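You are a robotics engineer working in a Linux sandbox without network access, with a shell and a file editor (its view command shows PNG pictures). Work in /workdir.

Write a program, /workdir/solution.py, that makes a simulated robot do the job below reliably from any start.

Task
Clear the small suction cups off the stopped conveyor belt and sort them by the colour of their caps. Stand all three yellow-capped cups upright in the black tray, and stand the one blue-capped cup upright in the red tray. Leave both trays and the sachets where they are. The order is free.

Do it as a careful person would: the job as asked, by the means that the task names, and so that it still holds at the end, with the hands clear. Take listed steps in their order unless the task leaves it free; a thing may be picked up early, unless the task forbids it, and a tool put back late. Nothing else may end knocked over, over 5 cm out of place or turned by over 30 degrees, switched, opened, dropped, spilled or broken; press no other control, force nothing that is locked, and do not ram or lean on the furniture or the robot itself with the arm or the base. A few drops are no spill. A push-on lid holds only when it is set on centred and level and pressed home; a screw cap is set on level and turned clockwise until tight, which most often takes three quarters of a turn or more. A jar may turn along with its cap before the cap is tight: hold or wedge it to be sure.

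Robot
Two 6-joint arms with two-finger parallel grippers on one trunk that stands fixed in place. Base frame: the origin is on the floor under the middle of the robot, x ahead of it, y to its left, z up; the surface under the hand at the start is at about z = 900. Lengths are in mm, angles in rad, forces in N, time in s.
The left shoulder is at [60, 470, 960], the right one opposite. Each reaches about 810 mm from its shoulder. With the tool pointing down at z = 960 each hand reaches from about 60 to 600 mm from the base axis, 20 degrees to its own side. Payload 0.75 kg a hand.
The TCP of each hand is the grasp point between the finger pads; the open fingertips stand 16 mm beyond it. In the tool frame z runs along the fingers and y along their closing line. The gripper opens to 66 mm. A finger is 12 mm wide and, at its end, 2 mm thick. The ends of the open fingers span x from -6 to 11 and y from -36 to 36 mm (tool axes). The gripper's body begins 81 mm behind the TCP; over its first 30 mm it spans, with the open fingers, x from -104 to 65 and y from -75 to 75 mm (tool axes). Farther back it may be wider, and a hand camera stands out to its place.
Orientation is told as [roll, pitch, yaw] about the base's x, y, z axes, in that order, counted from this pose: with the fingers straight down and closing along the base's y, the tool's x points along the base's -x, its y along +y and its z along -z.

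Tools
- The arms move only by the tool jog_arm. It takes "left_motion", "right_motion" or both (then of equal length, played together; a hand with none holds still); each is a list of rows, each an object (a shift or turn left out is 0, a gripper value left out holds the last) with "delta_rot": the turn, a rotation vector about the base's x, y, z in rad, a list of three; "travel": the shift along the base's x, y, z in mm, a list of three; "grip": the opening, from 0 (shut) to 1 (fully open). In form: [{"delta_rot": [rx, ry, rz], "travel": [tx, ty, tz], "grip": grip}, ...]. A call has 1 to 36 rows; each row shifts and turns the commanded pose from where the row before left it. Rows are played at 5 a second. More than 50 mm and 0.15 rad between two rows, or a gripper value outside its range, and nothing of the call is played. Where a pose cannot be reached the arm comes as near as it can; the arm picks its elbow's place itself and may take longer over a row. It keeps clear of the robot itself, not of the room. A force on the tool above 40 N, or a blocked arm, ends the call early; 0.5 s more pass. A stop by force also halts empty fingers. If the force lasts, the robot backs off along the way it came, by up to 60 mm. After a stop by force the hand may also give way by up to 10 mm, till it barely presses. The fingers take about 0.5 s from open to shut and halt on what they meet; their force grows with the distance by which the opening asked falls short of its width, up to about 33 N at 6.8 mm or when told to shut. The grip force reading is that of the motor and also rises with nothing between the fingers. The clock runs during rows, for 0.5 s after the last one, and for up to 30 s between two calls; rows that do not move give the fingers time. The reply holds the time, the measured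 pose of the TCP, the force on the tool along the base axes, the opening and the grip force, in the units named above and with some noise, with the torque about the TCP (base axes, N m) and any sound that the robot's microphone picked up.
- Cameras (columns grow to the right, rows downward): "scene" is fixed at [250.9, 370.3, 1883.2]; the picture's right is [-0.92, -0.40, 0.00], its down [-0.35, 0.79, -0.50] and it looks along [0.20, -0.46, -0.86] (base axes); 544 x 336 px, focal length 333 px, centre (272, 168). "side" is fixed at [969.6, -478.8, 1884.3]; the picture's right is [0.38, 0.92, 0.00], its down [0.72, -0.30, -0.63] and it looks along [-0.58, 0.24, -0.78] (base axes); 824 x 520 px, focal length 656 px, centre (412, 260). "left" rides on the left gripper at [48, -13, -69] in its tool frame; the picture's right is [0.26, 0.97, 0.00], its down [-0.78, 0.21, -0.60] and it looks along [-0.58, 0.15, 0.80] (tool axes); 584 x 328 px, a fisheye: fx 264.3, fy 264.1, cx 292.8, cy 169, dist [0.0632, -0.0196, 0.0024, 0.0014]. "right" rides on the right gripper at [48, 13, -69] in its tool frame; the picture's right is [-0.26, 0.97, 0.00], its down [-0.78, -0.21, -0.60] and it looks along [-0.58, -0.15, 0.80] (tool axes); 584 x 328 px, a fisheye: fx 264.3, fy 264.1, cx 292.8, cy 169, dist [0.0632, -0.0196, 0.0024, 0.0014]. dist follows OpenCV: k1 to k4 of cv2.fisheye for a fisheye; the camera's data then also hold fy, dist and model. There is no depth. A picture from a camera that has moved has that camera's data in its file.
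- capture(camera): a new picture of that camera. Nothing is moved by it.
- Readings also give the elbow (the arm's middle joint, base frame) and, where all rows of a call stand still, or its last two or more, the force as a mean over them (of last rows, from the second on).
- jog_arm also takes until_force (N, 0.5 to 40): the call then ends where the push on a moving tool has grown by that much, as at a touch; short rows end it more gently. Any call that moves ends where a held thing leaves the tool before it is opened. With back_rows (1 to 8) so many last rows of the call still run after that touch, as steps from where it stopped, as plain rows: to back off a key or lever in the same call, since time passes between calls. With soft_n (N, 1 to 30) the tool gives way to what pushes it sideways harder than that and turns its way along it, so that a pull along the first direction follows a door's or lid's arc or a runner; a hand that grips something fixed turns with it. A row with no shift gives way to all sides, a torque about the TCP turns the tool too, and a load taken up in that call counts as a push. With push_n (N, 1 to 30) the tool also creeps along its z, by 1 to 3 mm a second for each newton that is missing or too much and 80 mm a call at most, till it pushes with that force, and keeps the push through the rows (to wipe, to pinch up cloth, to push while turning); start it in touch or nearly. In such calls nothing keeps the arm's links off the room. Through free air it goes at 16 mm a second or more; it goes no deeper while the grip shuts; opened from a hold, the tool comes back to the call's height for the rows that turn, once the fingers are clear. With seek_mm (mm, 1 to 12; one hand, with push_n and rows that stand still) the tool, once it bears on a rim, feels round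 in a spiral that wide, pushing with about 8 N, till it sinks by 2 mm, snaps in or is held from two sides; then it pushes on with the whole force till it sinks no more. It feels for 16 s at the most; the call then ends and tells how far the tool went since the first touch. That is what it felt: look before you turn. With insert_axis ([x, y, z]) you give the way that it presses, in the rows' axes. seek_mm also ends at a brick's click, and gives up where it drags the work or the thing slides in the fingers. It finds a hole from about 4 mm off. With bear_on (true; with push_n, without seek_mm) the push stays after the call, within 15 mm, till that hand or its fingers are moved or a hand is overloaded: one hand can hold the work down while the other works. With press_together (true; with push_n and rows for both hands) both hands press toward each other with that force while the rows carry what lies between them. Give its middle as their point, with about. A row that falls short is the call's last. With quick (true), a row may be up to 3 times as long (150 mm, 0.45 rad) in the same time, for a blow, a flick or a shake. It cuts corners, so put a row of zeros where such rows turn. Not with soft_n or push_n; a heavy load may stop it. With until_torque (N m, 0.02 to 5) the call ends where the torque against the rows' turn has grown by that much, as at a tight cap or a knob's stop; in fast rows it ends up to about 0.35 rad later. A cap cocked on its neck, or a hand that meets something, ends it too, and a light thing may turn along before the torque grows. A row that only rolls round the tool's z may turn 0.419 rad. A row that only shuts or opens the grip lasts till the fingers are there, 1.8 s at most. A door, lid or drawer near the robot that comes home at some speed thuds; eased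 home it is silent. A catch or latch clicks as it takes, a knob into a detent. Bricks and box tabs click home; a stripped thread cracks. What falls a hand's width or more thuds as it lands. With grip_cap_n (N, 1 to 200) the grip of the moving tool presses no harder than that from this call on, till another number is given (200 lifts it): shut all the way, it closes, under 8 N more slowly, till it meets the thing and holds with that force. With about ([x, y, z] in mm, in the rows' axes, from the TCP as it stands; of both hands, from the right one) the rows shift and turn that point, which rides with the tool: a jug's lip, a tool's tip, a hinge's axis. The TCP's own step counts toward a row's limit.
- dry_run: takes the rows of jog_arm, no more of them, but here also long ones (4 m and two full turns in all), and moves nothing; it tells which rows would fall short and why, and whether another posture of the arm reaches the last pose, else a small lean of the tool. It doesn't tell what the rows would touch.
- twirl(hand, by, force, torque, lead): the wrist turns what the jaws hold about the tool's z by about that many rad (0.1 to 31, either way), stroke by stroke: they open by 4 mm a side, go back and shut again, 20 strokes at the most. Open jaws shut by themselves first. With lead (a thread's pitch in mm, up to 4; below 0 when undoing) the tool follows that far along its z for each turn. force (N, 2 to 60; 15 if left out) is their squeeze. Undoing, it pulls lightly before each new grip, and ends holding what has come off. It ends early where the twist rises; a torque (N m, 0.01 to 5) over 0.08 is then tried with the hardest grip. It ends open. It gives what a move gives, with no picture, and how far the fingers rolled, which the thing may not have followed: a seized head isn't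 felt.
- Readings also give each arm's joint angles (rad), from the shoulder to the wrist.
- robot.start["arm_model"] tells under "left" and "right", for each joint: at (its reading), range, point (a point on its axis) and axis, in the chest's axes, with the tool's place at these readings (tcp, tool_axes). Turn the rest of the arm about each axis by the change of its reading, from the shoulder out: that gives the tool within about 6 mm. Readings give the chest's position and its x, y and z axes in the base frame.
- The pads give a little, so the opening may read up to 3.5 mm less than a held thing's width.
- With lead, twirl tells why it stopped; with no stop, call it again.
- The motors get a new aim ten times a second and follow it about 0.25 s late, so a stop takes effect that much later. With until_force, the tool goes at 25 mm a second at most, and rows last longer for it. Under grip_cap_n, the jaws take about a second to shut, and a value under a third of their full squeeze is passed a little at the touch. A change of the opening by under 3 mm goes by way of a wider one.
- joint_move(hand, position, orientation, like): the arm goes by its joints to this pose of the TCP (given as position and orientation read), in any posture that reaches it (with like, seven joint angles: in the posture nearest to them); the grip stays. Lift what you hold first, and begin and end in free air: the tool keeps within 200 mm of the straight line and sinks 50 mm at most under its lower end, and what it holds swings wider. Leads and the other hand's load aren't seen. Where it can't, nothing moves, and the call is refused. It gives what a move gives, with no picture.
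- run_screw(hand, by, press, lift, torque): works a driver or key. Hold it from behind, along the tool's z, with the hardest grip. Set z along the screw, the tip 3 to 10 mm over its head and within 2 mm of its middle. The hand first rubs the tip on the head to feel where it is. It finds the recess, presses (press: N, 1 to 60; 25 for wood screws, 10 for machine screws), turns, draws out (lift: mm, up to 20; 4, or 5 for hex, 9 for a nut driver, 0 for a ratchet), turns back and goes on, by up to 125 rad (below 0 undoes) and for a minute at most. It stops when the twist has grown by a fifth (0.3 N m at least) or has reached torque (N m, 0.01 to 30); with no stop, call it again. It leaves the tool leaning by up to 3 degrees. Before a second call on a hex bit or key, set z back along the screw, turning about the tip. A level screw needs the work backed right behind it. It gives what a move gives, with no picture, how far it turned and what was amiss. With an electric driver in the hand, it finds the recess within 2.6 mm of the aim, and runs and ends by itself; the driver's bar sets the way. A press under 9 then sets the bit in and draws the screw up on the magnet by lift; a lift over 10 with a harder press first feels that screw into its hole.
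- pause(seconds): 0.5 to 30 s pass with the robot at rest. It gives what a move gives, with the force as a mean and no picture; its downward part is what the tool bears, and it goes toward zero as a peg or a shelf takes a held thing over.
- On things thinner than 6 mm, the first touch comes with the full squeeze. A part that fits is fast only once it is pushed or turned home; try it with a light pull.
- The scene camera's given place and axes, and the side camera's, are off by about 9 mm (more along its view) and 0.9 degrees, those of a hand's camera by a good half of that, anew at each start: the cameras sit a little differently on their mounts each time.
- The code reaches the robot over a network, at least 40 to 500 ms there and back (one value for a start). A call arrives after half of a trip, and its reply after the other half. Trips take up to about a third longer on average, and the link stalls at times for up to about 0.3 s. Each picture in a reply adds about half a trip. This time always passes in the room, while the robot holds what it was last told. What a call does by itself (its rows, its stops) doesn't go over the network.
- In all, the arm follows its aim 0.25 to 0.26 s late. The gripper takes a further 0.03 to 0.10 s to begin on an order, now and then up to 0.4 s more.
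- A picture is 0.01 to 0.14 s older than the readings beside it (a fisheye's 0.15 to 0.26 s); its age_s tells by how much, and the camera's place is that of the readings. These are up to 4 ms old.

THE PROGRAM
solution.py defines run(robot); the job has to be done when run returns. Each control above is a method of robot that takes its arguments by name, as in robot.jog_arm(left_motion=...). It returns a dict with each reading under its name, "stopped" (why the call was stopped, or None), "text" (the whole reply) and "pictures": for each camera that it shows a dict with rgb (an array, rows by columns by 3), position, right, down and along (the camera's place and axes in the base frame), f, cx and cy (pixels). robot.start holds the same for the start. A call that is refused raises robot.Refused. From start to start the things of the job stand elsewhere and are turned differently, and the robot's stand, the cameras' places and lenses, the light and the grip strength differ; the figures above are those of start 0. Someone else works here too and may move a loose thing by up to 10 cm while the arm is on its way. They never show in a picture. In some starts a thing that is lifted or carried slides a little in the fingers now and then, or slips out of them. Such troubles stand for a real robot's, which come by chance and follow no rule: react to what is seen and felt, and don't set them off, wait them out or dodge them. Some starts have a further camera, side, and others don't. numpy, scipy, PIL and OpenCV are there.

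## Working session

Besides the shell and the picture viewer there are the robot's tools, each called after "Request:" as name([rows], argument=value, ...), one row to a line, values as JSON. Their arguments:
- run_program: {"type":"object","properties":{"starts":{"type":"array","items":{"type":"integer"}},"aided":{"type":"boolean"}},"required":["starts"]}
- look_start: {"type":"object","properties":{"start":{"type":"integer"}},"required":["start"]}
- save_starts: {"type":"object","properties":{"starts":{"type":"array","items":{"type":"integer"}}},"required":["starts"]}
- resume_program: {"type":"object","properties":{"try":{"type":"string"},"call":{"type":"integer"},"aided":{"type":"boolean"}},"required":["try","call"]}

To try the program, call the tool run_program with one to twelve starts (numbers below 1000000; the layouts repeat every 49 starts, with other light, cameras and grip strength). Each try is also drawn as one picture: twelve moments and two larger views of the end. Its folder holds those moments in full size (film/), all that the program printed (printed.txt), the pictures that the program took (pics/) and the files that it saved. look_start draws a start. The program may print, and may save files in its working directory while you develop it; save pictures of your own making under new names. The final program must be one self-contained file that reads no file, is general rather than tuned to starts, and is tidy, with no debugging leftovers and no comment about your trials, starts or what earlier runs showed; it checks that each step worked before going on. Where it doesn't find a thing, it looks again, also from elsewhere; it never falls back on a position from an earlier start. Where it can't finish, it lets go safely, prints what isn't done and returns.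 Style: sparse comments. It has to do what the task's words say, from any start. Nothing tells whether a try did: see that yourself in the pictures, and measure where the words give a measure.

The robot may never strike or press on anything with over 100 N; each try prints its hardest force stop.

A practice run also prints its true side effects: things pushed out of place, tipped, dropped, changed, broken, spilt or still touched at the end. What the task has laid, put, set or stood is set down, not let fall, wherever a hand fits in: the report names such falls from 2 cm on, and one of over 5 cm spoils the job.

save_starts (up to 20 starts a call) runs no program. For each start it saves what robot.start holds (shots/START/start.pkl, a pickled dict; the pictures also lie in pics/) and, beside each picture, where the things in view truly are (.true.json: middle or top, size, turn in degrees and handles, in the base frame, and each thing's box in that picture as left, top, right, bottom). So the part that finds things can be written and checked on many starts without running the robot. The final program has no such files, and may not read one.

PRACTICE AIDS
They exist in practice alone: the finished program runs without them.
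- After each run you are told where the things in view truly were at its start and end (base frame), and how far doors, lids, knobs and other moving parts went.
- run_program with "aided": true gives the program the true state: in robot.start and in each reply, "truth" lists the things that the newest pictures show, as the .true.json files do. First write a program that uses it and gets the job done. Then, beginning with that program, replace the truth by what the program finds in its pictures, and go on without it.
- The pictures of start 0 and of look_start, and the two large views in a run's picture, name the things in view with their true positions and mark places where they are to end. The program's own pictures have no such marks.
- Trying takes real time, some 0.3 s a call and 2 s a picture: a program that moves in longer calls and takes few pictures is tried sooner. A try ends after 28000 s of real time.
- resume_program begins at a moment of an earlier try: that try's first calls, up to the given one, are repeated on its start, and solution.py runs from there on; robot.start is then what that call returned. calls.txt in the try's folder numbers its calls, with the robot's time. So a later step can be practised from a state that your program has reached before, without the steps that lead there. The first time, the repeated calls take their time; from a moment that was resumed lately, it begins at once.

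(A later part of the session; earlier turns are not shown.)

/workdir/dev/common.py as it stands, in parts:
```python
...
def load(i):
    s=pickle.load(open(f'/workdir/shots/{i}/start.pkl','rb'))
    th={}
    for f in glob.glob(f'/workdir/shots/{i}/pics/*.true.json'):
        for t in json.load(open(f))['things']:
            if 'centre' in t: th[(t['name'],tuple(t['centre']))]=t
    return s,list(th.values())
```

Request:
run_program(starts=[0], aided=true)

```text
start 0: the program ran to its end; ended at 62 s after 43 calls; force stops 0; side effects: none; picture: runs/004_start0/film.png
truly, at the start (base frame, mm): yellow-capped suction cup middle [554.0, -57.0, 921.0], turned 154.0 degrees; black parts tray top [526.0, -218.0, 904.0], turned 105.0 degrees; yellow-capped suction cup middle [521.0, 4.0, 921.0], turned 109.0 degrees; yellow-capped suction cup middle [598.0, 129.0, 921.0], turned 47.0 degrees; blue-capped suction cup middle [466.0, 130.0, 921.0], turned 35.0 degrees; red hold tray top [500.0, 260.0, 904.0], turned 90.0 degrees; conveyor belt middle [505.0, -856.0, 871.0], slid to 0.0 (shut 0.0, open 4.0); red hold tray middle [500.0, 260.0, 914.0], turned 90.0 degrees; weed killer sachet middle [420.0, 370.0, 903.0], turned -172.0 degrees; black parts tray middle [526.0, -218.0, 914.0], turned 105.0 degrees
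truly, at the end (base frame, mm): yellow-capped suction cup middle [554.0, -57.0, 921.0], turned 154.0 degrees; black parts tray top [526.0, -218.0, 904.0], turned 105.0 degrees; yellow-capped suction cup middle [521.0, 4.0, 921.0], turned 109.0 degrees; yellow-capped suction cup middle [598.0, 129.0, 921.0], turned 47.0 degrees; blue-capped suction cup middle [466.0, 130.0, 921.0], turned 35.0 degrees; red hold tray top [500.0, 260.0, 904.0], turned 90.0 degrees; conveyor belt middle [505.0, -856.0, 871.0], slid to 0.0 (shut 0.0, open 4.0); red hold tray middle [500.0, 260.0, 914.0], turned 90.0 degrees; weed killer sachet middle [420.0, 370.0, 903.0], turned -172.0 degrees; black parts tray middle [526.0, -218.0, 914.0], turned 105.0 degrees
truly, parts that move: conveyor belt slides from 0 (shut) to 4 (open) mm: 0 at the start, 0 to 0 on the way, 0 at the end
[-1.2  0.6 -0.6] F [-3.2, -2.7, 0.5] w 65.9 0.0 None []
small right t 50.6 cmd [549.2 -61.  971.2] err [-2.1 -1.9 -8.9] rot [-1.   0.4 -0.6] F [3.5, 3.2, 3.9] w 65.9 0.1 None []
half right t 52.3 cmd [ 549.2  -61.  1031.2] err [-1.  -1.2 -4.1] rot [-0.6 -0.  -0.6] F [-23.2, -18.5, -9.2] w 33.0 0.1 None []
shut right t 54.0 cmd [ 549.2  -61.  1031.2] err [-0.6 -1.2 -4.1] rot [-0.5  0.1 -0.6] F [-8.8, -6.4, -2.0] w 0.0 25.9 None []
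open right t 55.9 cmd [ 549.2  -61.  1031.2] err [-0.6 -2.  -4.4] rot [-0.8  0.2 -0.7] F [-21.2, -17.6, -7.8] w 65.9 0.1 None []
dict_keys(['stopped', 'text', 'taken', 'truth', 'pictures']) taken
home right t 61.8 cmd [ 322.2 -724.2 1082.1] err [-3.3 -0.1  2.1] rot [-0.2 -0.4  0. ] F [-9.7, 11.4, -10.1] w 65.9 0.0 None []
{'stopped': None, 'text': 'left hand would fall short: row 1 (row 1: the arm is stretched; short by 407.0 mm and 0.0 rad; no clear posture reaches the last pose from here)', 'left hand would fall short': 'row 1 (row 1: the arm is stretched; short by 407.0 mm and 0.0 rad; no clear posture reaches the last pose from here)', 'truth': [{'name': 'yellow-capped suction cup', 'centre': [554.0, -57.0, 921.0], 'size': [36.0, 36.0, 43.0], 'yaw': 154.0, 'tilt': 0, 'foot_top_z': [900.0, 943.0]}, {'name': 'black parts tray', 'top': [526.0, -218.0, 904.0], 'size': [154.0, 224.0], 'yaw': 105.0}, {'name': 'yellow-capped suction cup', 'centre': [521.0, 4.0, 921.0], 'size': [36.0, 36.0, 43.0], 'yaw': 109.0, 'tilt': 0, 'foot_top_z': [900.0, 943.0]}, {'name': 'yellow-capped suction cup', 'centre': [598.0, 129.0, 921.0], 'size': [36.0, 36.0, 43.0], 'yaw': 47.0, 'tilt': 0, 'foot_top_z': [900.0, 943.0]}, {'name': 'blue-capped suction cup', 'centre': [466.0, 130.0, 921.0], 'size': [36.0, 36.0, 43.0], 'yaw': 35.0, 'tilt': 0, 'foot_top_z': [900.0, 943.0]}, {'name': 'red hold tray', 'top': [500.0, 260.0, 904.0], 'size': [124.0, 184.0], 'yaw': 90.0}, {'name': 'conveyor belt', 'centre': [505.0, -856.0, 871.0], 'moves': 'slides', 'axis': [0.0, -1.0, 0.0], 'now': 0.0, 'shut_open': [0.0, 4.0]}, {'name': 'red hold tray', 'centre': [500.0, 260.0, 914.0], 'size': [140.0, 200.0, 28.0], 'yaw': 90.0, 'tilt': 0, 'foot_top_z': [900.0, 928.0]}, {'name': 'weed killer sachet', 'centre': [420.0,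 370.0, 903.0], 'size': [96.0, 79.0, 6.0], 'yaw': -172.0, 'tilt': 0, 'foot_top_z': [900.0, 906.0]}, {'name': 'black parts tray', 'centre': [526.0, -218.0, 914.0], 'size': [170.0, 240.0, 28.0], 'yaw': 105.0, 'tilt': 0, 'foot_top_z': [900.0, 928.0]}], 'pictures': {}}
```

```bash
cd /workdir/runs/004_start0; ls . pics film; cut -c1-220 printed.txt | head -70; cat calls.txt | head -5 | cut -c1-300
```

```text
.:
calls.txt
film
film.png
log.pkl
pics
printed.txt
solution.py

film:
00_0s.png
01_6s.png
02_11s.png
03_17s.png
04_23s.png
05_28s.png
06_40s.png
07_45s.png
08_51s.png
09_56s.png
10_62s.png
11_62s.png

pics:
000_left.json
000_left.png
000_right.json
000_right.png
000_scene.json
000_scene.png
000_side.json
000_side.png
024_left.json
024_left.png
051_right.json
051_right.png
over150 left t 3.0 cmd [ 578.1  141.6 1109.4] err [-1.3 -1.9  2.8] rot [-0.8  0.3 -0.4] F [6.2, -5.6, 8.4] w 65.9 0.2 None []
t: 3.0
left_position: [576.8, 139.7, 1112.2]
left_orientation: [-0.016, -0.553, -0.564]
left_wrist_force: [6.2, -5.6, 8.4]
left_torque: [0.3, 0.32, 0.09]
left_width: 65.9
left_grasp_force: 0.2
left_joint angles: [0.564, 0.695, 0.0, 0.428, 0.016, 1.466, -0.002]
left_elbow: [260.9, 343.0, 1151.9]
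right_position: [322.2, -724.3, 1082.0]
right_orientation: [0.023, 0.028, 0.0]
right_wrist_force: [0.6, 0.7, 1.8]
right_torque: [0.1, 0.13, -0.01]
right_width: 65.9
right_grasp_force: 0.0
right_joint angles: [-0.768, 0.047, 0.0, 1.442, -0.003, 1.689, -0.768]
right_elbow: [112.9, -521.0, 1257.0]
left joints allow a turn about the tool's z of: [2.967, -2.967]
chest position: [0.1, -0.1, 960.0]
chest axes: [[1.0, 0.0, 0.0], [0.0, 1.0, 0.0], [0.0, 0.0, 1.0]] dict_keys(['stopped', 'text', 't', 'left_position', 'left_orientation', 'left_wrist_force', 'left_torque', 'left_width', 'left_grasp_force', 'left_joint ang
over100 left t 4.5 cmd [ 584.8  137.4 1046.6] err [  0.8  -2.6 -18.1] rot [ 0.6  2.4 -0.4] F [3.7, -1.9, -0.5] w 65.9 0.2 None []
over60 left t 5.8 cmd [590.1 134.  996.3] err [ -1.7  -0.4 -11.1] rot [ 0.   1.7 -0.5] F [16.9, -11.1, 5.1] w 65.9 0.1 None []
over40 left t 6.9 cmd [592.7 132.4 971.2] err [-2.   0.5  2.5] rot [-0.6  0.7 -0.4] F [6.9, -5.2, 5.9] w 65.9 0.1 None []
small left t 8.0 cmd [594.7 132.4 971.2] err [-4.1  0.2  1. ] rot [-0.6  0.7 -0.5] F [-11.2, 6.5, -1.4] w 65.9 0.1 None []
small left t 9.1 cmd [596.7 132.4 971.2] err [-4.6  0.8 -1.5] rot [-0.4  0.9 -0.6] F [-22.9, 12.8, -4.3] w 65.9 0.0 None []
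small left t 10.1 cmd [598.7 132.4 971.2] err [-4.7  1.  -1.7] rot [-0.5  0.8 -0.6] F [-22.4, 13.7, -5.3] w 65.9 0.1 None []
small left t 11.2 cmd [596.7 132.4 971.2] err [-2.7  1.1 -1.7] rot [-0.6  0.7 -0.6] F [-0.1, 0.0, 2.5] w 65.9 0.1 None []
small left t 12.3 cmd [594.7 132.4 971.2] err [-1.8  1.8 -5.2] rot [-0.3  1.2 -0.5] F [11.8, -7.2, 5.1] w 65.9 0.1 None []
small left t 13.4 cmd [592.7 132.4 971.2] err [ -1.2   2.8 -10.3] rot [-0.   1.6 -0.4] F [16.9, -9.4, 4.5] w 65.9 0.1 None []
small left t 14.5 cmd [592.7 132.4 973.2] err [ -1.2   2.7 -12.3] rot [-0.   1.6 -0.4] F [5.0, -1.4, -0.2] w 65.9 0.2 None []
small left t 15.5 cmd [592.7 132.4 975.2] err [ -1.3   2.7 -14.2] rot [-0.   1.6 -0.5] F [4.4, -1.6, -2.8] w 65.9 0.1 None []
small left t 16.6 cmd [592.7 132.4 977.2] err [ -2.6   3.1 -15.9] rot [ 0.2  1.8 -0.6] F [-10.2, 7.1, -6.9] w 65.9 0.0 None []
small left t 17.7 cmd [592.7 132.4 975.2] err [ -2.5   3.  -13.4] rot [ 0.2  1.8 -0.6] F [-1.9, 2.7, -1.7] w 65.9 0.1 None []
small left t 18.8 cmd [592.7 132.4 973.2] err [ -1.8   2.8 -10.9] rot [ 0.   1.7 -0.5] F [3.2, -1.9, 1.0] w 65.9 0.2 None []
small left t 19.9 cmd [592.7 132.4 971.2] err [-1.   2.5 -8.5] rot [-0.2  1.4 -0.6] F [7.2, -5.7, 3.1] w 65.9 0.1 None []
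half left t 21.6 cmd [ 592.7  132.4 1031.2] err [ -2.4   1.6 -16.9] rot [ 0.3  2.1 -0.6] F [-9.5, 6.4, -8.5] w 33.0 0.0 None []
shut left t 23.2 cmd [ 592.7  132.4 1031.2] err [ -2.4   1.3 -14.2] rot [ 0.4  1.9 -0.5] F [-2.2, 1.8, -4.5] w 0.0 26.2 None []
open left t 25.1 cmd [ 592.7  132.4 1031.2] err [ -2.4   1.3 -11.3] rot [ 0.3  2.  -0.5] F [-12.5, 8.5, -8.3] w 65.9 0.0 None []
dict_keys(['stopped', 'text', 'taken', 'truth', 'pictures']) taken
home left t 28.5 cmd [ 275.9   90.7 1093.8] err [  2.7  -1.8 -11. ] rot [ 1.3  0.7 -0.1] F [1.4, -1.2, -7.6] w 65.9 0.1 None []
over150 right t 33.8 cmd [ 536.   -72.1 1109.4] err [-2.6 -1.3 -7.1] rot [-1.   0.7 -0.7] F [-11.8, -10.5, -4.8] w 65.9 0.1 None []
over100 right t 35.3 cmd [ 542.   -67.1 1046.6] err [ -4.1  -2.5 -31.6] rot [-2.6  2.3 -0.6] F [1.0, -0.5, -6.0] w 65.9 0.1 None []
over60 right t 36.5 cmd [546.8 -63.  996.3] err [ -3.2  -1.2 -11.6] rot [-1.2  0.6 -0.5] F [13.0, 11.9, 6.5] w 65.9 0.1 None []
over40 right t 37.6 cmd [549.2 -61.  971.2] err [-4.5 -1.8 -0.8] rot [-0.5 -0.1 -0.5] F [6.4, 4.6, 6.3] w 65.9 0.1 None []
small right t 38.7 cmd [551.2 -61.  971.2] err [-6.2 -1.9 -2.2] rot [-0.6 -0.1 -0.5] F [-13.3, -9.8, -0.7] w 65.9 0.0 None []
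small right t 39.8 cmd [553.2 -61.  971.2] err [-5.  -1.8 -3.4] rot [-0.7 -0.1 -0.7] F [-20.5, -17.0, -5.4] w 65.9 0.0 None []
small right t 40.9 cmd [555.2 -61.  971.2] err [-5.2 -2.4 -4.1] rot [-0.7 -0.1 -0.7] F [-21.0, -16.6, -6.3] w 65.9 0.1 None []
small right t 42.0 cmd [553.2 -61.  971.2] err [-3.1 -2.4 -4. ] rot [-0.7 -0.1 -0.7] F [-12.3, -10.3, -1.6] w 65.9 0.1 None []
small right t 43.0 cmd [551.2 -61.  971.2] err [-1.9 -2.5 -5.7] rot [-0.6 -0.  -0.6] F [8.3, 6.6, 5.1] w 65.9 0.1 None []
small right t 44.1 cmd [549.2 -61.  971.2] err [ -2.2  -2.8 -11.2] rot [-1.1  0.4 -0.6] F [12.9, 8.6, 5.3] w 65.9 0.1 None []
small right t 45.2 cmd [549.2 -61.  973.2] err [ -2.3  -2.8 -13.4] rot [-1.1  0.4 -0.6] F [6.1, 5.1, 1.4] w 65.9 0.0 None []
small right t 46.3 cmd [549.2 -61.  975.2] err [ -2.4  -2.8 -15.4] rot [-1.1  0.5 -0.6] F [-2.1, -1.8, -3.6] w 65.9 0.0 None []
small right t 47.4 cmd [549.2 -61.  977.2] err [ -2.9  -3.1 -16.2] rot [-1.2  0.7 -0.6] F [-12.0, -11.1, -6.0] w 65.9 0.1 None []
small right t 48.5 cmd [549.2 -61.  975.2] err [ -3.   -2.9 -13.8] rot [-1.2  0.7 -0.6] F [-2.2, -2.7, -0.9] w 65.9 0.2 None []
small right t 49.5 cmd [549.2 -61.  973.2] err [ -2.8  -2.8 -11.5] rot [-1.2  0.6 -0.6] F [-3.2, -2.7, 0.5] w 65.9 0.0 None []
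small right t 50.6 cmd [549.2 -61.  971.2] err [-2.1 -1.9 -8.9] rot [-1.   0.4 -0.6] F [3.5, 3.2, 3.9] w 65.9 0.1 None []
half right t 52.3 cmd [ 549.2  -61.  1031.2] err [-1.  -1.2 -4.1] rot [-0.6 -0.  -0.6] F [-23.2, -18.5, -9.2] w 33.0 0.1 None []
shut right t 54.0 cmd [ 549.2  -61.  1031.2] err [-0.6 -1.2 -4.1] rot [-0.5  0.1 -0.6] F [-8.8, -6.4, -2.0] w 0.0 25.9 None []
open right t 55.9 cmd [ 549.2  -61.  1031.2] err [-0.6 -2.  -4.4] rot [-0.8  0.2 -0.7] F [-21.2, -17.6, -7.8] w 65.9 0.1 None []
dict_keys(['stopped', 'text', 'taken', 'truth', 'pictures']) taken
home right t 61.8 cmd [ 322.2 -724.2 1082.1] err [-3.3 -0.1  2.1] rot [-0.2 -0.4  0. ] F [-9.7, 11.4, -10.1] w 65.9 0.0 None []
{'stopped': None, 'text': 'left hand would fall short: row 1 (row 1: the arm is stretched; short by 407.0 mm and 0.0 rad; no clear posture reaches the last pose from here)', 'left hand would fall short': 'row 1 (row 1: t
1 3.0 s jog_arm
2 4.5 s jog_arm
3 5.8 s jog_arm
4 6.9 s jog_arm
5 8.0 s jog_arm
```

```bash
cd /workdir/dev; cat > kin.py <<'E'
import numpy as np
from scipy.spatial.transform import Rotation as Ro
R0=np.diag([-1.,1,-1])
def toolR(az,tilt):
    return Ro.from_euler('z',az).as_matrix()@Ro.from_euler('y',-tilt).as_matrix()@R0
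J=[0,1,3,4,5,6]
class Kin:
    def __init__(s,m):
        s.at=np.array(m['at'])[J]; s.pt=np.array(m['point'])[J]+[0,0,960]; s.ax=np.array(m['axis'])[J]
        s.ax/=np.linalg.norm(s.ax,axis=1)[:,None]
        s.tcp=np.array(m['tcp'])+[0,0,960]; s.R=Ro.from_matrix(np.array(m['tool_axes']).T).as_matrix()
    def fk(s,q,jac=False):
        R=np.eye(3);t=np.zeros(3);P=[];A=[]
        for p,a,d in zip(s.pt,s.ax,q-s.at):
            P.append(R@p+t);A.append(R@a)
            Q=Ro.from_rotvec(a*d).as_matrix()
            t=t+R@(p-Q@p); R=R@Q
        x=R@s.tcp+t
        if jac:
            P=np.array(P);A=np.array(A)
            return x,R@s.R,np.vstack([np.cross(A,x-P).T,A.T])
        return x,R@s.R
    def ik(s,p,R,q):
        q=q.copy()
        for _ in range(50):
            x,Q,Jm=s.fk(q,True)
            e=np.r_[p-x,Ro.from_matrix(R@Q.T).as_rotvec()]
            d=np.linalg.solve(Jm,e); q+=d*min(1,0.2/np.abs(d).max())
            if np.abs(d).max()<1e-6:break
        return q
E
cat > a1.py <<'E'
from kin import *
import pickle,re
np.set_printoptions(precision=1,suppress=True,linewidth=200)
L=pickle.load(open('../runs/004_start0/log.pkl','rb'))
st=L[0][1]; K={h:Kin(st['arm_model'][h]) for h in ('left','right')}
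lines=[l for l in open('../runs/004_start0/printed.txt') if ' cmd [' in l]
SH={'left':np.array([60,470.]),'right':np.array([60,-470.])}
C={'left':np.array([598,129]),'right':np.array([554,-57])}
for l,(tag,r) in zip(lines,[x for x in L[1:] if x[0]!='cap']):
    h=l.split()[1]
    if tag=='home':continue
    p=np.array(re.search(r'cmd \[(.*?)\]',l).group(1).split(),float)
    R=toolR(np.arctan2(*(C[h]-SH[h])[::-1]),0.55)
    q=np.array(r[h+'_joint angles'])[J]
    qc=K[h].ik(p,R,q)
    x,Q,Jm=K[h].fk(q,True)
    Jm[:3]/=1000
    tau=Jm.T@np.r_[r[h+'_wrist_force'],r[h+'_torque']]
    print(tag,h[0],'qc',qc*1000,'q-qc',(q-qc)*1000,'tau',tau*10,'fkerr',x-r[h+'_position'])
E
python3 a1.py
```

```text
over150 l qc [ 565.   690.   446.4   -0.  1456.    -0.8] q-qc [ -1.    5.  -18.4  16.   10.   -1.2] tau [  7.5 -34.7 -30.5   1.8 -18.5   0.4] fkerr [-0.2 -0.2  0. ]
over100 l qc [ 564.9  608.3  812.8   -0.  1171.3   -0.8] q-qc [ -2.9  39.7 -21.8  17.   22.7  -6.2] tau [-2.8 10.8  1.3 -1.6 -1.9  0. ] fkerr [ 0.2  0.4 -0.2]
over60 l qc [ 565.   622.3  956.7   -0.1 1013.4   -0.7] q-qc [ -5.   16.7   1.3  23.1   9.6 -15.3] tau [  1.8 -22.4 -52.4   0.  -35.5  -0.3] fkerr [ 0.1  0.4 -0.8]
over40 l qc [ 564.9  641.4 1007.    -0.   944.    -0.8] q-qc [ -4.9  -6.4  -0.   23.   11.  -15.2] tau [  4.  -31.1 -35.5   0.7 -16.   -0.1] fkerr [-0.  -0.   0.4]
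small l qc [562.9 649.  993.5   1.3 949.8  -3.3] q-qc [ -2.9 -12.   15.5  22.7   3.2 -15.7] tau [ 2.7  7.8 31.2 -0.4 24.1 -0. ] fkerr [0.  0.1 0.1]
small l qc [560.8 656.8 979.8   2.6 955.8  -5.8] q-qc [ -1.8 -12.8  24.2  23.4  -2.8 -15.2] tau [ 8.9 22.3 66.   0.8 47.2 -0.3] fkerr [-0.4 -0.8  0.2]
small l qc [558.8 664.7 965.8   3.8 961.9  -8.2] q-qc [ -3.8 -13.7  27.2  24.2  -6.9 -15.8] tau [ 1.5 27.1 68.1 -1.2 46.5 -0.1] fkerr [ 0.4 -0.1  0.2]
small l qc [560.8 656.8 979.8   2.6 955.8  -5.8] q-qc [ -5.8  -5.8  15.2  25.4  -0.8 -18.2] tau [  0.2 -14.6  -8.7  -0.5  -1.3  -0.3] fkerr [ 0.1  0.  -0.6]
small l qc [562.9 649.  993.5   1.3 949.8  -3.3] q-qc [ -7.9   2.   10.5  26.7   3.2 -20.7] tau [ -1.2 -26.8 -43.1  -0.2 -24.4  -0.1] fkerr [-0.   0.1 -0.5]
small l qc [ 564.9  641.4 1007.    -0.   944.    -0.8] q-qc [ -9.9   7.6  12.   28.    2.  -23.2] tau [ -6.4 -23.2 -52.1  -0.8 -33.1   0.1] fkerr [-0.1  0.   0.6]
small l qc [ 564.9  640.7 1001.5   -0.   950.2   -0.8] q-qc [ -9.9   8.3  17.5  28.   -4.2 -23.2] tau [-9.   0.9 -9.7 -2.3 -8.9 -0.2] fkerr [-0.1  0.1  0.6]
small l qc [564.9 640.1 995.9  -0.  956.4  -0.8] q-qc [ -9.9   8.9  23.1  28.  -10.4 -23.2] tau [-6.2 13.4 -2.3 -1.5 -9.4  0. ] fkerr [-0.   0.1  0.5]
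small l qc [564.9 639.5 990.3  -0.  962.6  -0.8] q-qc [ -9.9   9.5  25.7  28.   -6.6 -23.2] tau [-3.4 39.  48.4 -0.9 24.2  0. ] fkerr [0.3 0.3 0.3]
small l qc [564.9 640.1 995.9  -0.  956.4  -0.8] q-qc [ -9.9   8.9  20.1  28.   -0.4 -23.2] tau [-7.4 13.3 15.6 -2.   9.6 -0.3] fkerr [ 0.2  0.4 -0.2]
small l qc [ 564.9  640.7 1001.5   -0.   950.2   -0.8] q-qc [ -9.9   8.3  14.5  28.    2.8 -23.2] tau [-0.5 -1.8 -7.   0.6 -3.   0.3] fkerr [-0.1  0.3 -0.4]
small l qc [ 564.9  641.4 1007.    -0.   944.    -0.8] q-qc [ -9.9   7.6   9.   28.    4.  -23.2] tau [  5.9 -16.8 -28.3   1.6 -16.4   0.2] fkerr [-0.1  0.2 -0.2]
half l qc [ 564.9  649.1  793.    -0.  1150.3   -0.8] q-qc [ -5.9   8.9  29.   23.   -5.3 -16.2] tau [-1.5 42.7 46.1 -0.3 23.8 -0.2] fkerr [-0.  -0.6  0.3]
shut l qc [ 564.9  649.1  793.    -0.  1150.3   -0.8] q-qc [ -5.9   8.9  22.   19.    1.7 -15.2] tau [-1.6 24.5 19.8  0.3  7.2 -0.1] fkerr [ 0.2  0.4 -0.3]
open l qc [ 564.9  649.1  793.    -0.  1150.3   -0.8] q-qc [ -5.9   8.9  10.   21.   10.7 -15.2] tau [-3.2 39.1 50.3 -2.6 30.5 -0.5] fkerr [ 0.1 -0.   0.6]
over150 r qc [ 696.1  902.1   30.7    0.2 1659.6   -0.9] q-qc [   5.9 -127.1  273.3  -16.2 -125.6   12.9] tau [-2.9  8.4 23.5 -0.1 33.2  0.3] fkerr [ 0.3 -0.1 -0.3]
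over100 r qc [ 696.1  648.9  741.5    0.2 1202.1   -1.1] q-qc [  6.9  12.1  61.5 -17.2 -15.1  17.1] tau [-5.8 41.9 27.2 -0.7  9.1 -0.1] fkerr [-0.1  0.4  1.2]
over60 r qc [ 696.3  656.3  897.1    0.2 1039.1   -1. ] q-qc [  6.7   1.7  29.9 -17.2  -9.1  18. ] tau [  5.2 -32.1 -52.5   1.8 -32.3  -0. ] fkerr [-0.3 -0.  -0.6]
over40 r qc [696.2 673.8 949.7   0.2 969.   -1. ] q-qc [  6.8 -17.8  33.3 -19.2 -11.   20. ] tau [ -3.5 -34.8 -36.1  -0.3 -15.7   0.3] fkerr [ 0.2 -0.3 -0.2]
small r qc [693.8 681.2 936.5   1.7 974.8  -3.9] q-qc [  9.2 -23.2  44.5 -20.7 -16.8  22.9] tau [ 6.4  4.  35.5  2.  30.   0.2] fkerr [0.3 0.1 0.8]
small r qc [691.5 688.7 923.1   3.2 980.7  -6.7] q-qc [  8.5 -16.7  39.9 -22.2 -17.7  23.7] tau [ 0.4 28.  68.1 -0.1 46.8 -0.2] fkerr [ 0.3  0.3 -0.2]
small r qc [689.1 696.3 909.4   4.7 986.8  -9.6] q-qc [  6.9 -21.3  48.6 -23.7 -23.8  23.6] tau [ 4.1 34.1 72.1  0.9 48.2 -0.5] fkerr [ 0.9 -0.5  0.6]
small r qc [691.5 688.7 923.1   3.2 980.7  -6.7] q-qc [  4.5 -13.7  34.9 -20.2 -17.7  20.7] tau [-0.2  8.4 36.3 -0.1 28.5 -0.4] fkerr [ 0.6 -0.2  0.5]
small r qc [693.8 681.2 936.5   1.7 974.8  -3.9] q-qc [  4.2  -6.2  26.5 -18.7 -12.8  19.9] tau [ -1.4 -27.7 -36.7   0.4 -19.3   0.4] fkerr [-0.   0.4  0.3]
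small r qc [696.2 673.8 949.7   0.2 969.   -1. ] q-qc [  3.8   1.2  29.3 -19.2 -13.   20. ] tau [-10.3 -29.1 -47.1  -1.9 -27.4   0.4] fkerr [0.1 0.1 0. ]
small r qc [696.2 673.3 943.8   0.2 975.3  -1. ] q-qc [  3.8   1.7  35.2 -19.2 -19.3  20. ] tau [  0.2  -8.1 -20.5   0.8 -14.3   0.4] fkerr [0.2 0.1 0.2]
small r qc [696.2 672.9 937.9   0.2 981.7  -1. ] q-qc [  3.8   2.1  41.1 -19.2 -23.7  20. ] tau [-0.1 18.5 15.5  0.9  4.1  0.4] fkerr [ 0.  -0.2  0. ]
small r qc [696.2 672.5 931.9   0.2 988.1  -1. ] q-qc [  3.8   2.5  40.1 -19.2 -21.1  20. ] tau [-5.3 34.  52.2 -0.8 30.5  0.2] fkerr [0.4 0.  0.7]
small r qc [696.2 672.9 937.9   0.2 981.7  -1. ] q-qc [  5.8   2.1  34.1 -19.2 -14.7  20. ] tau [-4.6  7.3 11.9  0.   8.5  0.8] fkerr [-0.3  0.8  0.3]
small r qc [696.2 673.3 943.8   0.2 975.3  -1. ] q-qc [  5.8   1.7  28.2 -19.2  -8.3  20. ] tau [-0.2  1.1 10.5  0.6 11.   0.3] fkerr [-0.5  0.7 -0. ]
small r qc [696.2 673.8 949.7   0.2 969.   -1. ] q-qc [  5.8   1.2  22.3 -19.2  -7.   20. ] tau [  1.  -20.2 -20.4   0.7  -7.7   0.4] fkerr [-0.6  0.3 -0.1]
half r qc [ 696.2  691.8  716.8    0.2 1183.8   -0.9] q-qc [  3.8  -5.8  23.2 -17.2 -10.8  14.9] tau [ 4.  34.7 70.6  0.5 56.1 -0.4] fkerr [ 0.4 -0.3 -0.3]
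shut r qc [ 696.2  691.8  716.8    0.2 1183.8   -0.9] q-qc [  3.8  -3.8  20.2 -14.2  -7.8  14.9] tau [ 4.4  4.6 20.9  0.2 19.7 -0.4] fkerr [-0.4  0.1 -0.7]
open r qc [ 696.2  691.8  716.8    0.2 1183.8   -0.9] q-qc [  3.8  -2.8  16.2 -16.2  -3.8  14.9] tau [ 0.4 27.5 62.4  2.  51.5  0.9] fkerr [-0.2  0.6  0.1]
```

```bash
cd /workdir; cat > dev/exphead.py <<'E'
import numpy as np, pickle
from scipy.spatial.transform import Rotation as Ro
R0=np.diag([-1.,1,-1])
SH={'left':np.array([60,470.]),'right':np.array([60,-470.])}
LOG=[]
def toolR(az,tilt):
    return Ro.from_euler('z',az).as_matrix()@Ro.from_euler('y',-tilt).as_matrix()@R0
class X:
    def __init__(s,robot):
        np.set_printoptions(precision=1,suppress=True,linewidth=200)
        s.robot=robot; s.r=robot.start; s.cmd={h:s.pose(h) for h in SH}
        LOG.append(('start',None,robot.start,None))
    def pose(s,h):
        return np.array(s.r[h+'_position']),Ro.from_euler('xyz',s.r[h+'_orientation']).as_matrix()@R0
    def rep(s,h,tag):
        r=s.r; q,Q=s.pose(h); p,R=s.cmd[h]
        LOG.append((tag,h,r,s.cmd[h]))
        print(tag,h[0],r['t'],'cmd',p,'err',q-p,'rot',np.degrees(Ro.from_matrix(Q@R.T).as_rotvec()),'F',r[h+'_wrist_force'],r[h+'_width'],r['stopped'])
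    def move(s,h,p,R,grip=None,step=30,tag='',hold=0,**kw):
        p=np.array(p,float)
        p0,Ra=s.cmd[h]
        d=p-p0; w=Ro.from_matrix(R@Ra.T).as_rotvec()
        n=int(max(1,np.ceil(np.linalg.norm(d)/step-1e-6),np.ceil(np.linalg.norm(w)/0.12)))
        row={'travel':(d/n).tolist(),'delta_rot':(w/n).tolist()}
        if grip is not None: row['grip']=grip
        s.r=s.robot.jog_arm(**{h+'_motion':[row]*n+[{'travel':[0,0,0]}]*hold},**kw)
        s.cmd[h]=(p.copy(),R); s.rep(h,tag)
    def pause(s,h,t=0.5):
        s.r=s.robot.pause(seconds=t); s.rep(h,'   p')
    def cap(s,c):
        r=s.robot.capture(camera=c); LOG.append(('cap',c,r,s.r)); return r
    def save(s):
        pickle.dump(LOG,open('log.pkl','wb'))
E
cat dev/exphead.py - > solution.py <<'E'
def run(robot):
    x=X(robot); h='left'
    c=np.array([598,129,1060.]); az=np.arctan2(*(c[:2]-SH[h])[::-1]); R=toolR(az,0.6)
    u=np.array([np.cos(az),np.sin(az),0]); v=np.array([-u[1],u[0],0]); z=np.array([0,0,1.])
    x.pause(h)
    x.move(h,x.cmd[h][0],x.cmd[h][1],tag='null')
    x.move(h,c,R,tag='go'); x.pause(h); x.pause(h); x.pause(h,2); x.pause(h,5)
    for step in (30,10,3):
        for nm,d in (('down',-z),('rad',-u),('tan',v)):
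            x.move(h,c+60*d,R,step=step,tag=f'{nm}{step}'); x.pause(h); x.pause(h,2)
            x.move(h,c,R,step=step,tag=f'back{step}'); x.pause(h); x.pause(h,2)
    x.save()
E
```

```text
(no output)
```

Request:
run_program(starts=[0], aided=true)

```text
start 0: the program ran to its end; ended at 131 s after 61 calls; force stops 0; side effects: none; picture: runs/005_start0/film.png
truly, at the start (base frame, mm): yellow-capped suction cup middle [554.0, -57.0, 921.0], turned 154.0 degrees; black parts tray top [526.0, -218.0, 904.0], turned 105.0 degrees; yellow-capped suction cup middle [521.0, 4.0, 921.0], turned 109.0 degrees; yellow-capped suction cup middle [598.0, 129.0, 921.0], turned 47.0 degrees; blue-capped suction cup middle [466.0, 130.0, 921.0], turned 35.0 degrees; red hold tray top [500.0, 260.0, 904.0], turned 90.0 degrees; conveyor belt middle [505.0, -856.0, 871.0], slid to 0.0 (shut 0.0, open 4.0); red hold tray middle [500.0, 260.0, 914.0], turned 90.0 degrees; weed killer sachet middle [420.0, 370.0, 903.0], turned -172.0 degrees; black parts tray middle [526.0, -218.0, 914.0], turned 105.0 degrees
truly, at the end (base frame, mm): yellow-capped suction cup middle [554.0, -57.0, 921.0], turned 154.0 degrees; black parts tray top [526.0, -218.0, 904.0], turned 105.0 degrees; yellow-capped suction cup middle [521.0, 4.0, 921.0], turned 109.0 degrees; yellow-capped suction cup middle [598.0, 129.0, 921.0], turned 47.0 degrees; blue-capped suction cup middle [466.0, 130.0, 921.0], turned 35.0 degrees; red hold tray top [500.0, 260.0, 904.0], turned 90.0 degrees; red hold tray middle [500.0, 260.0, 914.0], turned 90.0 degrees; conveyor belt middle [505.0, -856.0, 871.0], slid to 0.0 (shut 0.0, open 4.0); weed killer sachet middle [420.0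, 370.0, 903.0], turned -172.0 degrees; black parts tray middle [526.0, -218.0, 914.0], turned 105.0 degrees
truly, parts that move: conveyor belt slides from 0 (shut) to 4 (open) mm: 0 at the start, 0 to 0 on the way, 0 at the end
.6] 65.9 None
   p l 73.8 cmd [ 630.1  179.7 1060. ] err [ 0.4 -0.7 -1.9] rot [-0.7  1.1 -0.6] F [-22.1, 9.5, -8.3] 65.9 None
back10 l 75.7 cmd [ 598.  129. 1060.] err [  2.8   1.9 -21. ] rot [ 0.3  2.5 -0.8] F [19.1, -11.6, 6.2] 65.9 None
   p l 76.8 cmd [ 598.  129. 1060.] err [  2.7   1.9 -20.8] rot [ 0.3  2.5 -0.8] F [17.5, -10.6, 5.2] 65.9 None
   p l 79.5 cmd [ 598.  129. 1060.] err [  2.3   1.7 -20.3] rot [ 0.3  2.5 -0.8] F [15.8, -9.6, 3.7] 65.9 None
down3 l 84.2 cmd [ 598.  129. 1000.] err [  0.7   1.5 -20.5] rot [ 0.4  2.6 -0.6] F [24.9, -14.5, 4.6] 65.9 None
   p l 85.4 cmd [ 598.  129. 1000.] err [  0.7   1.4 -20.4] rot [ 0.3  2.5 -0.6] F [21.5, -12.8, 4.4] 65.9 None
   p l 88.0 cmd [ 598.  129. 1000.] err [  0.4   1.4 -20.1] rot [ 0.3  2.5 -0.6] F [18.7, -11.2, 2.3] 65.9 None
back3 l 92.7 cmd [ 598.  129. 1060.] err [ -0.7   0.9 -14.7] rot [ 0.   2.1 -0.8] F [-14.9, 8.5, -10.4] 65.9 None
   p l 93.9 cmd [ 598.  129. 1060.] err [ -0.7   1.  -14.3] rot [-0.   2.  -0.9] F [-9.2, 5.5, -6.9] 65.9 None
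   p l 96.6 cmd [ 598.  129. 1060.] err [ -0.7   1.  -13.4] rot [-0.   2.  -0.9] F [-6.5, 5.0, -5.8] 65.9 None
rad3 l 101.3 cmd [ 547.3  161.1 1060. ] err [  2.4  -0.9 -18. ] rot [ 0.4  2.6 -0.7] F [20.6, -13.9, 5.6] 65.9 None
   p l 102.6 cmd [ 547.3  161.1 1060. ] err [  1.7  -0.5 -17.9] rot [ 0.4  2.6 -0.7] F [19.4, -12.8, 5.7] 65.9 None
   p l 105.2 cmd [ 547.3  161.1 1060. ] err [  1.5  -0.2 -17.7] rot [ 0.4  2.6 -0.7] F [17.0, -11.6, 4.1] 65.9 None
back3 l 109.9 cmd [ 598.  129. 1060.] err [-1.5  2.3 -1.7] rot [-0.6  1.2 -0.7] F [-24.9, 16.6, -11.7] 65.9 None
   p l 111.1 cmd [ 598.  129. 1060.] err [-1.4  2.1 -1.3] rot [-0.5  1.  -0.7] F [-24.4, 15.8, -10.9] 65.9 None
   p l 113.8 cmd [ 598.  129. 1060.] err [-1.3  2.  -1.3] rot [-0.5  1.  -0.7] F [-19.0, 13.4, -8.5] 65.9 None
tan3 l 118.4 cmd [ 630.1  179.7 1060. ] err [-2.  -0.5 -2.7] rot [-0.6  1.1 -0.6] F [-28.6, 12.6, -12.2] 65.9 None
   p l 119.6 cmd [ 630.1  179.7 1060. ] err [-1.9 -0.4 -2.5] rot [-0.7  1.1 -0.6] F [-26.2, 12.4, -10.1] 65.9 None
   p l 122.3 cmd [ 630.1  179.7 1060. ] err [-1.6 -0.3 -2.2] rot [-0.7  1.1 -0.6] F [-21.6, 9.3, -8.2] 65.9 None
back3 l 127.0 cmd [ 598.  129. 1060.] err [  2.2   2.8 -11.8] rot [-0.1  1.9 -0.7] F [20.1, -11.0, 9.6] 65.9 None
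   p l 128.1 cmd [ 598.  129. 1060.] err [  2.2   2.7 -11.8] rot [-0.1  1.9 -0.7] F [4.4, -0.7, -0.2] 65.9 None
   p l 130.8 cmd [ 598.  129. 1060.] err [  2.    2.4 -11.6] rot [-0.1  1.9 -0.8] F [4.1, -1.8, 0.6] 65.9 None
```

```bash
cd /workdir/dev; cat > a2.py <<'E'
from kin import *
import pickle,sys
np.set_printoptions(precision=0,suppress=True,linewidth=200)
L=pickle.load(open(f'../runs/{sys.argv[1]}/log.pkl','rb'))
st=L[0][2]; K={h:Kin(st['arm_model'][h]) for h in ('left','right')}
for tag,h,r,cmd in L[1:]:
    if tag=='cap':continue
    if tag.strip()=='p' and len(sys.argv)>2: continue
    q=np.array(r[h+'_joint angles'])[J]
    qc=K[h].ik(*cmd,q)
    x,Q,Jm=K[h].fk(q,True)
    Jm[:3]/=1000
    tau=Jm.T@np.r_[r[h+'_wrist_force'],r[h+'_torque']]
    print(f'{tag:7}',r['t'],'qc',qc[[0,1,2,4]]*1000,'dq',(q-qc)*1000,'tau',tau[[0,1,2,4]]*10,'e',r[h+'_position']-cmd[0])
E
python3 a2.py 005_start0 | head -44
```

```text
   p    1.1 qc [1054.  301. 1052. 1801.] dq [0. 1. 0. 0. 2. 0.] tau [ 2. 17. 41. 23.] e [-0.  0.  0.]
null    2.0 qc [1054.  301. 1052. 1801.] dq [-2.  1. -1.  0.  2.  0.] tau [ 1. 21. 41. 21.] e [-0.  0.  0.]
go      4.9 qc [ 565.  662.  692. 1189.] dq [ -8. -11.  18.  24.  14. -15.] tau [ 3. 35. 69. 59.] e [-4.  4. -2.]
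   p    6.1 qc [ 565.  662.  692. 1189.] dq [-10.  -8.  11.  28.  12. -16.] tau [11. -1. 19. 23.] e [-3.  3. -2.]
   p    7.2 qc [ 565.  662.  692. 1189.] dq [-10.  -8.  11.  28.  12. -16.] tau [ 7. -3. 15. 20.] e [-3.  3. -2.]
   p    9.9 qc [ 565.  662.  692. 1189.] dq [-10.  -6.  10.  28.  10. -16.] tau [ 5.  0. 16. 19.] e [-2.  3. -2.]
   p    15.6 qc [ 565.  662.  692. 1189.] dq [-10.  -6.  10.  30.  10. -16.] tau [ 2. -4.  4.  8.] e [-2.  3. -2.]
down30  16.7 qc [565. 627. 954. 961.] dq [-12.  14.   9.  33.  13. -27.] tau [  5. -19. -56. -40.] e [ -2.   3. -14.]
   p    17.8 qc [565. 627. 954. 961.] dq [-12.  14.  13.  33.   9. -27.] tau [ -0. -16. -53. -38.] e [ -2.   3. -15.]
   p    20.5 qc [565. 627. 954. 961.] dq [-12.  12.  15.  33.   8. -27.] tau [  1.  -9. -41. -30.] e [ -2.   4. -15.]
back30  21.6 qc [ 565.  662.  692. 1189.] dq [ -8.  -4.  13.  28.   1. -16.] tau [-3. 35. 69. 56.] e [-2.  1. -3.]
   p    22.8 qc [ 565.  662.  692. 1189.] dq [ -8.  -4.   8.  28.   7. -16.] tau [-3. 33. 66. 55.] e [-2.  1. -2.]
   p    25.4 qc [ 565.  662.  692. 1189.] dq [ -8.  -4.   6.  28.   7. -16.] tau [ 2. 29. 54. 43.] e [-2.  1. -1.]
rad30   26.5 qc [ 565.  371. 1177.  995.] dq [ -8.  37. -16.  30.  17. -20.] tau [ -1. -10. -59. -42.] e [  2.  -2. -17.]
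   p    27.7 qc [ 565.  371. 1177.  995.] dq [ -8.  34.  -8.  30.  16. -22.] tau [ -1. -10. -61. -43.] e [  1.  -1. -18.]
   p    30.4 qc [ 565.  371. 1177.  995.] dq [ -8.  32.  -6.  30.  14. -22.] tau [ -0.  -0. -44. -34.] e [  1.  -1. -18.]
back30  31.4 qc [ 565.  662.  692. 1189.] dq [ -8.  -6.  10.  30.   3. -22.] tau [ 3. 42. 72. 55.] e [-2.  1. -1.]
   p    32.6 qc [ 565.  662.  692. 1189.] dq [ -8.  -1.   1.  30.   8. -22.] tau [ 8. 40. 72. 58.] e [-1.  1. -2.]
   p    35.3 qc [ 565.  662.  692. 1189.] dq [-10.   1.  -1.  30.   8. -22.] tau [ 0. 24. 51. 42.] e [-1.  1. -2.]
tan30   36.4 qc [ 451.  685.  649. 1212.] dq [ -9. -15.  33.  26.  -4. -15.] tau [12. 48. 77. 60.] e [-3.  3. -2.]
   p    37.5 qc [ 451.  685.  649. 1212.] dq [-11. -15.  30.  30.  -2. -17.] tau [ 4. 28. 58. 49.] e [-3.  3. -2.]
   p    40.2 qc [ 451.  685.  649. 1212.] dq [-11. -13.  28.  30.  -2. -17.] tau [ 2. 27. 49. 40.] e [-3.  3. -2.]
back30  41.3 qc [ 565.  662.  692. 1189.] dq [-17.   5.  15.  35.   3. -27.] tau [ -4. -36. -54. -39.] e [  1.   4. -10.]
   p    42.5 qc [ 565.  662.  692. 1189.] dq [-15.   5.  15.  33.   3. -25.] tau [ -7. -30. -47. -34.] e [  1.   4. -10.]
   p    45.1 qc [ 565.  662.  692. 1189.] dq [-15.   5.  17.  33.   1. -25.] tau [ -8. -25. -38. -27.] e [  1.   4. -10.]
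down10  47.0 qc [565. 627. 954. 961.] dq [-15.  24.  -1.  33.  11. -25.] tau [-12. -26. -62. -42.] e [  1.   4. -16.]
   p    48.2 qc [565. 627. 954. 961.] dq [-13.  24.   1.  33.   9. -25.] tau [ -4. -17. -53. -38.] e [  1.   4. -17.]
   p    50.9 qc [565. 627. 954. 961.] dq [-13.  22.   2.  33.   9. -25.] tau [ -3.  -9. -41. -31.] e [  1.   3. -17.]
back10  52.8 qc [ 565.  662.  692. 1189.] dq [-12.   6. -11.  30.  15. -18.] tau [-2. 42. 74. 59.] e [ 0.  1. -1.]
   p    53.9 qc [ 565.  662.  692. 1189.] dq [-10.   8. -15.  30.  17. -18.] tau [-7. 27. 56. 47.] e [ 0.  1. -1.]
   p    56.6 qc [ 565.  662.  692. 1189.] dq [-10.   8. -15.  30.  17. -18.] tau [-0.  9. 31. 30.] e [ 0.  1. -1.]
rad10   58.5 qc [ 565.  371. 1177.  995.] dq [-10.  43. -22.  30.  19. -22.] tau [ -0. -13. -63. -44.] e [  4.  -1. -18.]
   p    59.7 qc [ 565.  371. 1177.  995.] dq [-10.  43. -20.  30.  19. -22.] tau [ -4. -10. -59. -41.] e [  3.  -1. -18.]
   p    62.3 qc [ 565.  371. 1177.  995.] dq [-10.  41. -18.  30.  17. -22.] tau [ -4.  -6. -48. -35.] e [  3.  -1. -18.]
back10  64.2 qc [ 565.  662.  692. 1189.] dq [-10.  -9.  18.  31.  -0. -22.] tau [ 1. 38. 73. 58.] e [-2.  2. -2.]
   p    65.4 qc [ 565.  662.  692. 1189.] dq [-10.  -6.  11.  31.   3. -22.] tau [-3. 38. 71. 56.] e [-1.  2. -2.]
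   p    68.1 qc [ 565.  662.  692. 1189.] dq [-10.  -4.  10.  30.   5. -22.] tau [-1. 28. 55. 45.] e [-2.  2. -2.]
tan10   70.0 qc [ 451.  685.  649. 1212.] dq [ -6.  17. -24.  25.  24. -10.] tau [ 6. 42. 73. 61.] e [-1. -1. -2.]
   p    71.1 qc [ 451.  685.  649. 1212.] dq [ -6.  18. -28.  26.  24. -10.] tau [ 8. 42. 70. 58.] e [-0. -1. -2.]
   p    73.8 qc [ 451.  685.  649. 1212.] dq [ -6.  18. -29.  26.  25. -10.] tau [ 9. 26. 52. 46.] e [ 0. -1. -2.]
back10  75.7 qc [ 565.  662.  692. 1189.] dq [-13.  31.  -1.  33.  10. -23.] tau [ -2. -19. -47. -41.] e [  3.   2. -21.]
   p    76.8 qc [ 565.  662.  692. 1189.] dq [-13.  31.  -1.  31.  10. -23.] tau [ -1. -14. -42. -38.] e [  3.   2. -21.]
   p    79.5 qc [ 565.  662.  692. 1189.] dq [-13.  29.  -1.  31.  10. -23.] tau [ -1.  -7. -33. -33.] e [  2.   2. -20.]
down3   84.2 qc [565. 627. 954. 961.] dq [-12.  34.  -6.  31.  15. -23.] tau [ -6. -19. -66. -49.] e [  1.   2. -20.]
```

```bash
cd /workdir; cat dev/exphead.py - > solution.py <<'E'
def run(robot):
    x=X(robot); h='left'
    c=np.array([598,129,1060.]); az=np.arctan2(*(c[:2]-SH[h])[::-1]); R=toolR(az,0.6)
    u=np.array([np.cos(az),np.sin(az),0]); v=np.array([-u[1],u[0],0]); z=np.array([0,0,1.])
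    x.move(h,c,R,tag='go')
    x.move(h,c-60*z,R,step=10,tag='down')
    for k in range(5): x.move(h,c-60*z,R,tag='null')
    for k in range(3): x.move(h,c-60*z,R,tag='hold10',hold=10)
    x.move(h,c,R,step=10,tag='up')
    for k in range(3): x.move(h,c,R,tag='hold10',hold=10)
    for k in range(1,16): x.move(h,c-4*k*z,R,tag='d4')
    for k in range(14,-1,-1): x.move(h,c-4*k*z,R,tag='u4')
    x.move(h,c-60*R[:,2]+20*z,R,tag='backoff')
    for k in range(1,16): x.move(h,c-(60-6*k)*R[:,2]+20*z,R,tag='along')
    x.save()
E
```

```text
(no output)
```

Request:
run_program(starts=[0])

```text
start 0: the program ran to its end; ended at 70 s after 60 calls; force stops 0; side effects: none; picture: runs/006_start0/film.png
truly, at the start (base frame, mm): yellow-capped suction cup middle [554.0, -57.0, 921.0], turned 154.0 degrees; black parts tray top [526.0, -218.0, 904.0], turned 105.0 degrees; yellow-capped suction cup middle [521.0, 4.0, 921.0], turned 109.0 degrees; yellow-capped suction cup middle [598.0, 129.0, 921.0], turned 47.0 degrees; blue-capped suction cup middle [466.0, 130.0, 921.0], turned 35.0 degrees; red hold tray top [500.0, 260.0, 904.0], turned 90.0 degrees; conveyor belt middle [505.0, -856.0, 871.0], slid to 0.0 (shut 0.0, open 4.0); red hold tray middle [500.0, 260.0, 914.0], turned 90.0 degrees; weed killer sachet middle [420.0, 370.0, 903.0], turned -172.0 degrees; black parts tray middle [526.0, -218.0, 914.0], turned 105.0 degrees
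truly, at the end (base frame, mm): yellow-capped suction cup middle [554.0, -57.0, 921.0], turned 154.0 degrees; black parts tray top [526.0, -218.0, 904.0], turned 105.0 degrees; yellow-capped suction cup middle [521.0, 4.0, 921.0], turned 109.0 degrees; yellow-capped suction cup middle [598.0, 129.0, 921.0], turned 47.0 degrees; blue-capped suction cup middle [466.0, 130.0, 921.0], turned 35.0 degrees; red hold tray top [500.0, 260.0, 904.0], turned 90.0 degrees; red hold tray middle [500.0, 260.0, 914.0], turned 90.0 degrees; conveyor belt middle [505.0, -856.0, 871.0], slid to 0.0 (shut 0.0, open 4.0); weed killer sachet middle [420.0, 370.0, 903.0], turned -172.0 degrees; black parts tray middle [526.0, -218.0, 914.0], turned 105.0 degrees
truly, parts that move: conveyor belt slides from 0 (shut) to 4 (open) mm: 0 at the start, 0 to 0 on the way, 0 at the end
 -8.8] 65.9 None
u4 l 50.7 cmd [ 598.  129. 1040.] err [ -0.1   0.7 -14.6] rot [ 0.2  1.7 -0.9] F [-12.8, 7.3, -7.9] 65.9 None
u4 l 51.6 cmd [ 598.  129. 1044.] err [  0.    0.6 -11.2] rot [ 0.1  1.6 -0.9] F [-17.1, 10.0, -9.9] 65.9 None
u4 l 52.5 cmd [ 598.  129. 1048.] err [ -0.5   0.8 -13.4] rot [ 0.2  1.7 -0.9] F [-15.6, 9.6, -9.8] 65.9 None
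u4 l 53.4 cmd [ 598.  129. 1052.] err [-0.3  0.6 -8.1] rot [-0.1  1.3 -1. ] F [-20.0, 12.6, -10.6] 65.9 None
u4 l 54.2 cmd [ 598.  129. 1056.] err [-0.7  0.6 -8.3] rot [-0.1  1.3 -1. ] F [-20.8, 12.8, -10.4] 65.9 None
u4 l 55.1 cmd [ 598.  129. 1060.] err [-1.2  1.1 -9.7] rot [ 0.   1.4 -0.9] F [-19.4, 12.6, -11.1] 65.9 None
backoff l 56.4 cmd [ 569.4  147.1 1129.5] err [  5.7  -0.3 -23.9] rot [ 0.8  2.6 -0.9] F [-1.3, 0.6, -9.2] 65.9 None
along l 57.3 cmd [ 572.2  145.3 1124.6] err [  3.    1.3 -16.1] rot [ 0.6  2.4 -0.9] F [-0.6, -0.5, -3.7] 65.9 None
along l 58.2 cmd [ 575.1  143.5 1119.6] err [ 1.5  2.3 -9.2] rot [ 0.4  1.9 -0.9] F [-15.1, 8.8, -10.8] 65.9 None
along l 59.1 cmd [ 578.   141.7 1114.7] err [-0.1  3.4 -2.9] rot [ 0.   1.4 -1. ] F [-13.5, 8.1, -6.5] 65.9 None
along l 59.9 cmd [ 580.8  139.9 1109.7] err [-0.9  4.   3.4] rot [-0.4  0.7 -0.9] F [-4.4, 3.2, 2.1] 65.9 None
along l 60.8 cmd [ 583.7  138.1 1104.8] err [-1.   2.9  0.1] rot [-0.2  1.1 -0.7] F [-16.5, 11.4, -7.5] 65.9 None
along l 61.7 cmd [ 586.6  136.3 1099.8] err [-1.2  2.6 -1. ] rot [-0.1  1.1 -0.7] F [-20.0, 13.2, -9.9] 65.9 None
along l 62.6 cmd [ 589.4  134.4 1094.9] err [-0.5  2.4 -3. ] rot [-0.1  1.3 -0.7] F [-24.0, 15.6, -11.5] 65.9 None
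along l 63.5 cmd [ 592.3  132.6 1089.9] err [-0.9  2.3 -1.6] rot [-0.1  1.3 -0.7] F [-24.7, 14.8, -11.5] 65.9 None
along l 64.5 cmd [ 595.1  130.8 1085. ] err [-0.8  2.3 -1.5] rot [-0.1  1.2 -0.7] F [-18.4, 12.2, -6.9] 65.9 None
along l 65.3 cmd [ 598.  129. 1080.] err [-0.5  2.2 -1.6] rot [-0.1  1.2 -0.7] F [-24.3, 15.9, -11.0] 65.9 None
along l 66.2 cmd [ 600.9  127.2 1075. ] err [-0.7  2.3 -1.3] rot [-0.1  1.2 -0.7] F [-17.6, 11.7, -6.5] 65.9 None
along l 67.1 cmd [ 603.7  125.4 1070.1] err [-0.9  2.6 -1.9] rot [-0.1  1.2 -0.7] F [-25.3, 16.0, -10.3] 65.9 None
along l 68.1 cmd [ 606.6  123.6 1065.1] err [-0.6  2.4 -1.8] rot [-0.1  1.2 -0.7] F [-24.6, 15.3, -9.2] 65.9 None
along l 69.0 cmd [ 609.4  121.7 1060.2] err [-1.1  2.9 -0.5] rot [-0.3  1.  -0.6] F [-12.5, 7.7, -2.3] 65.9 None
along l 69.8 cmd [ 612.3  119.9 1055.2] err [-1.2  3.  -2.7] rot [-0.1  1.3 -0.6] F [-22.8, 14.9, -9.0] 65.9 None
```

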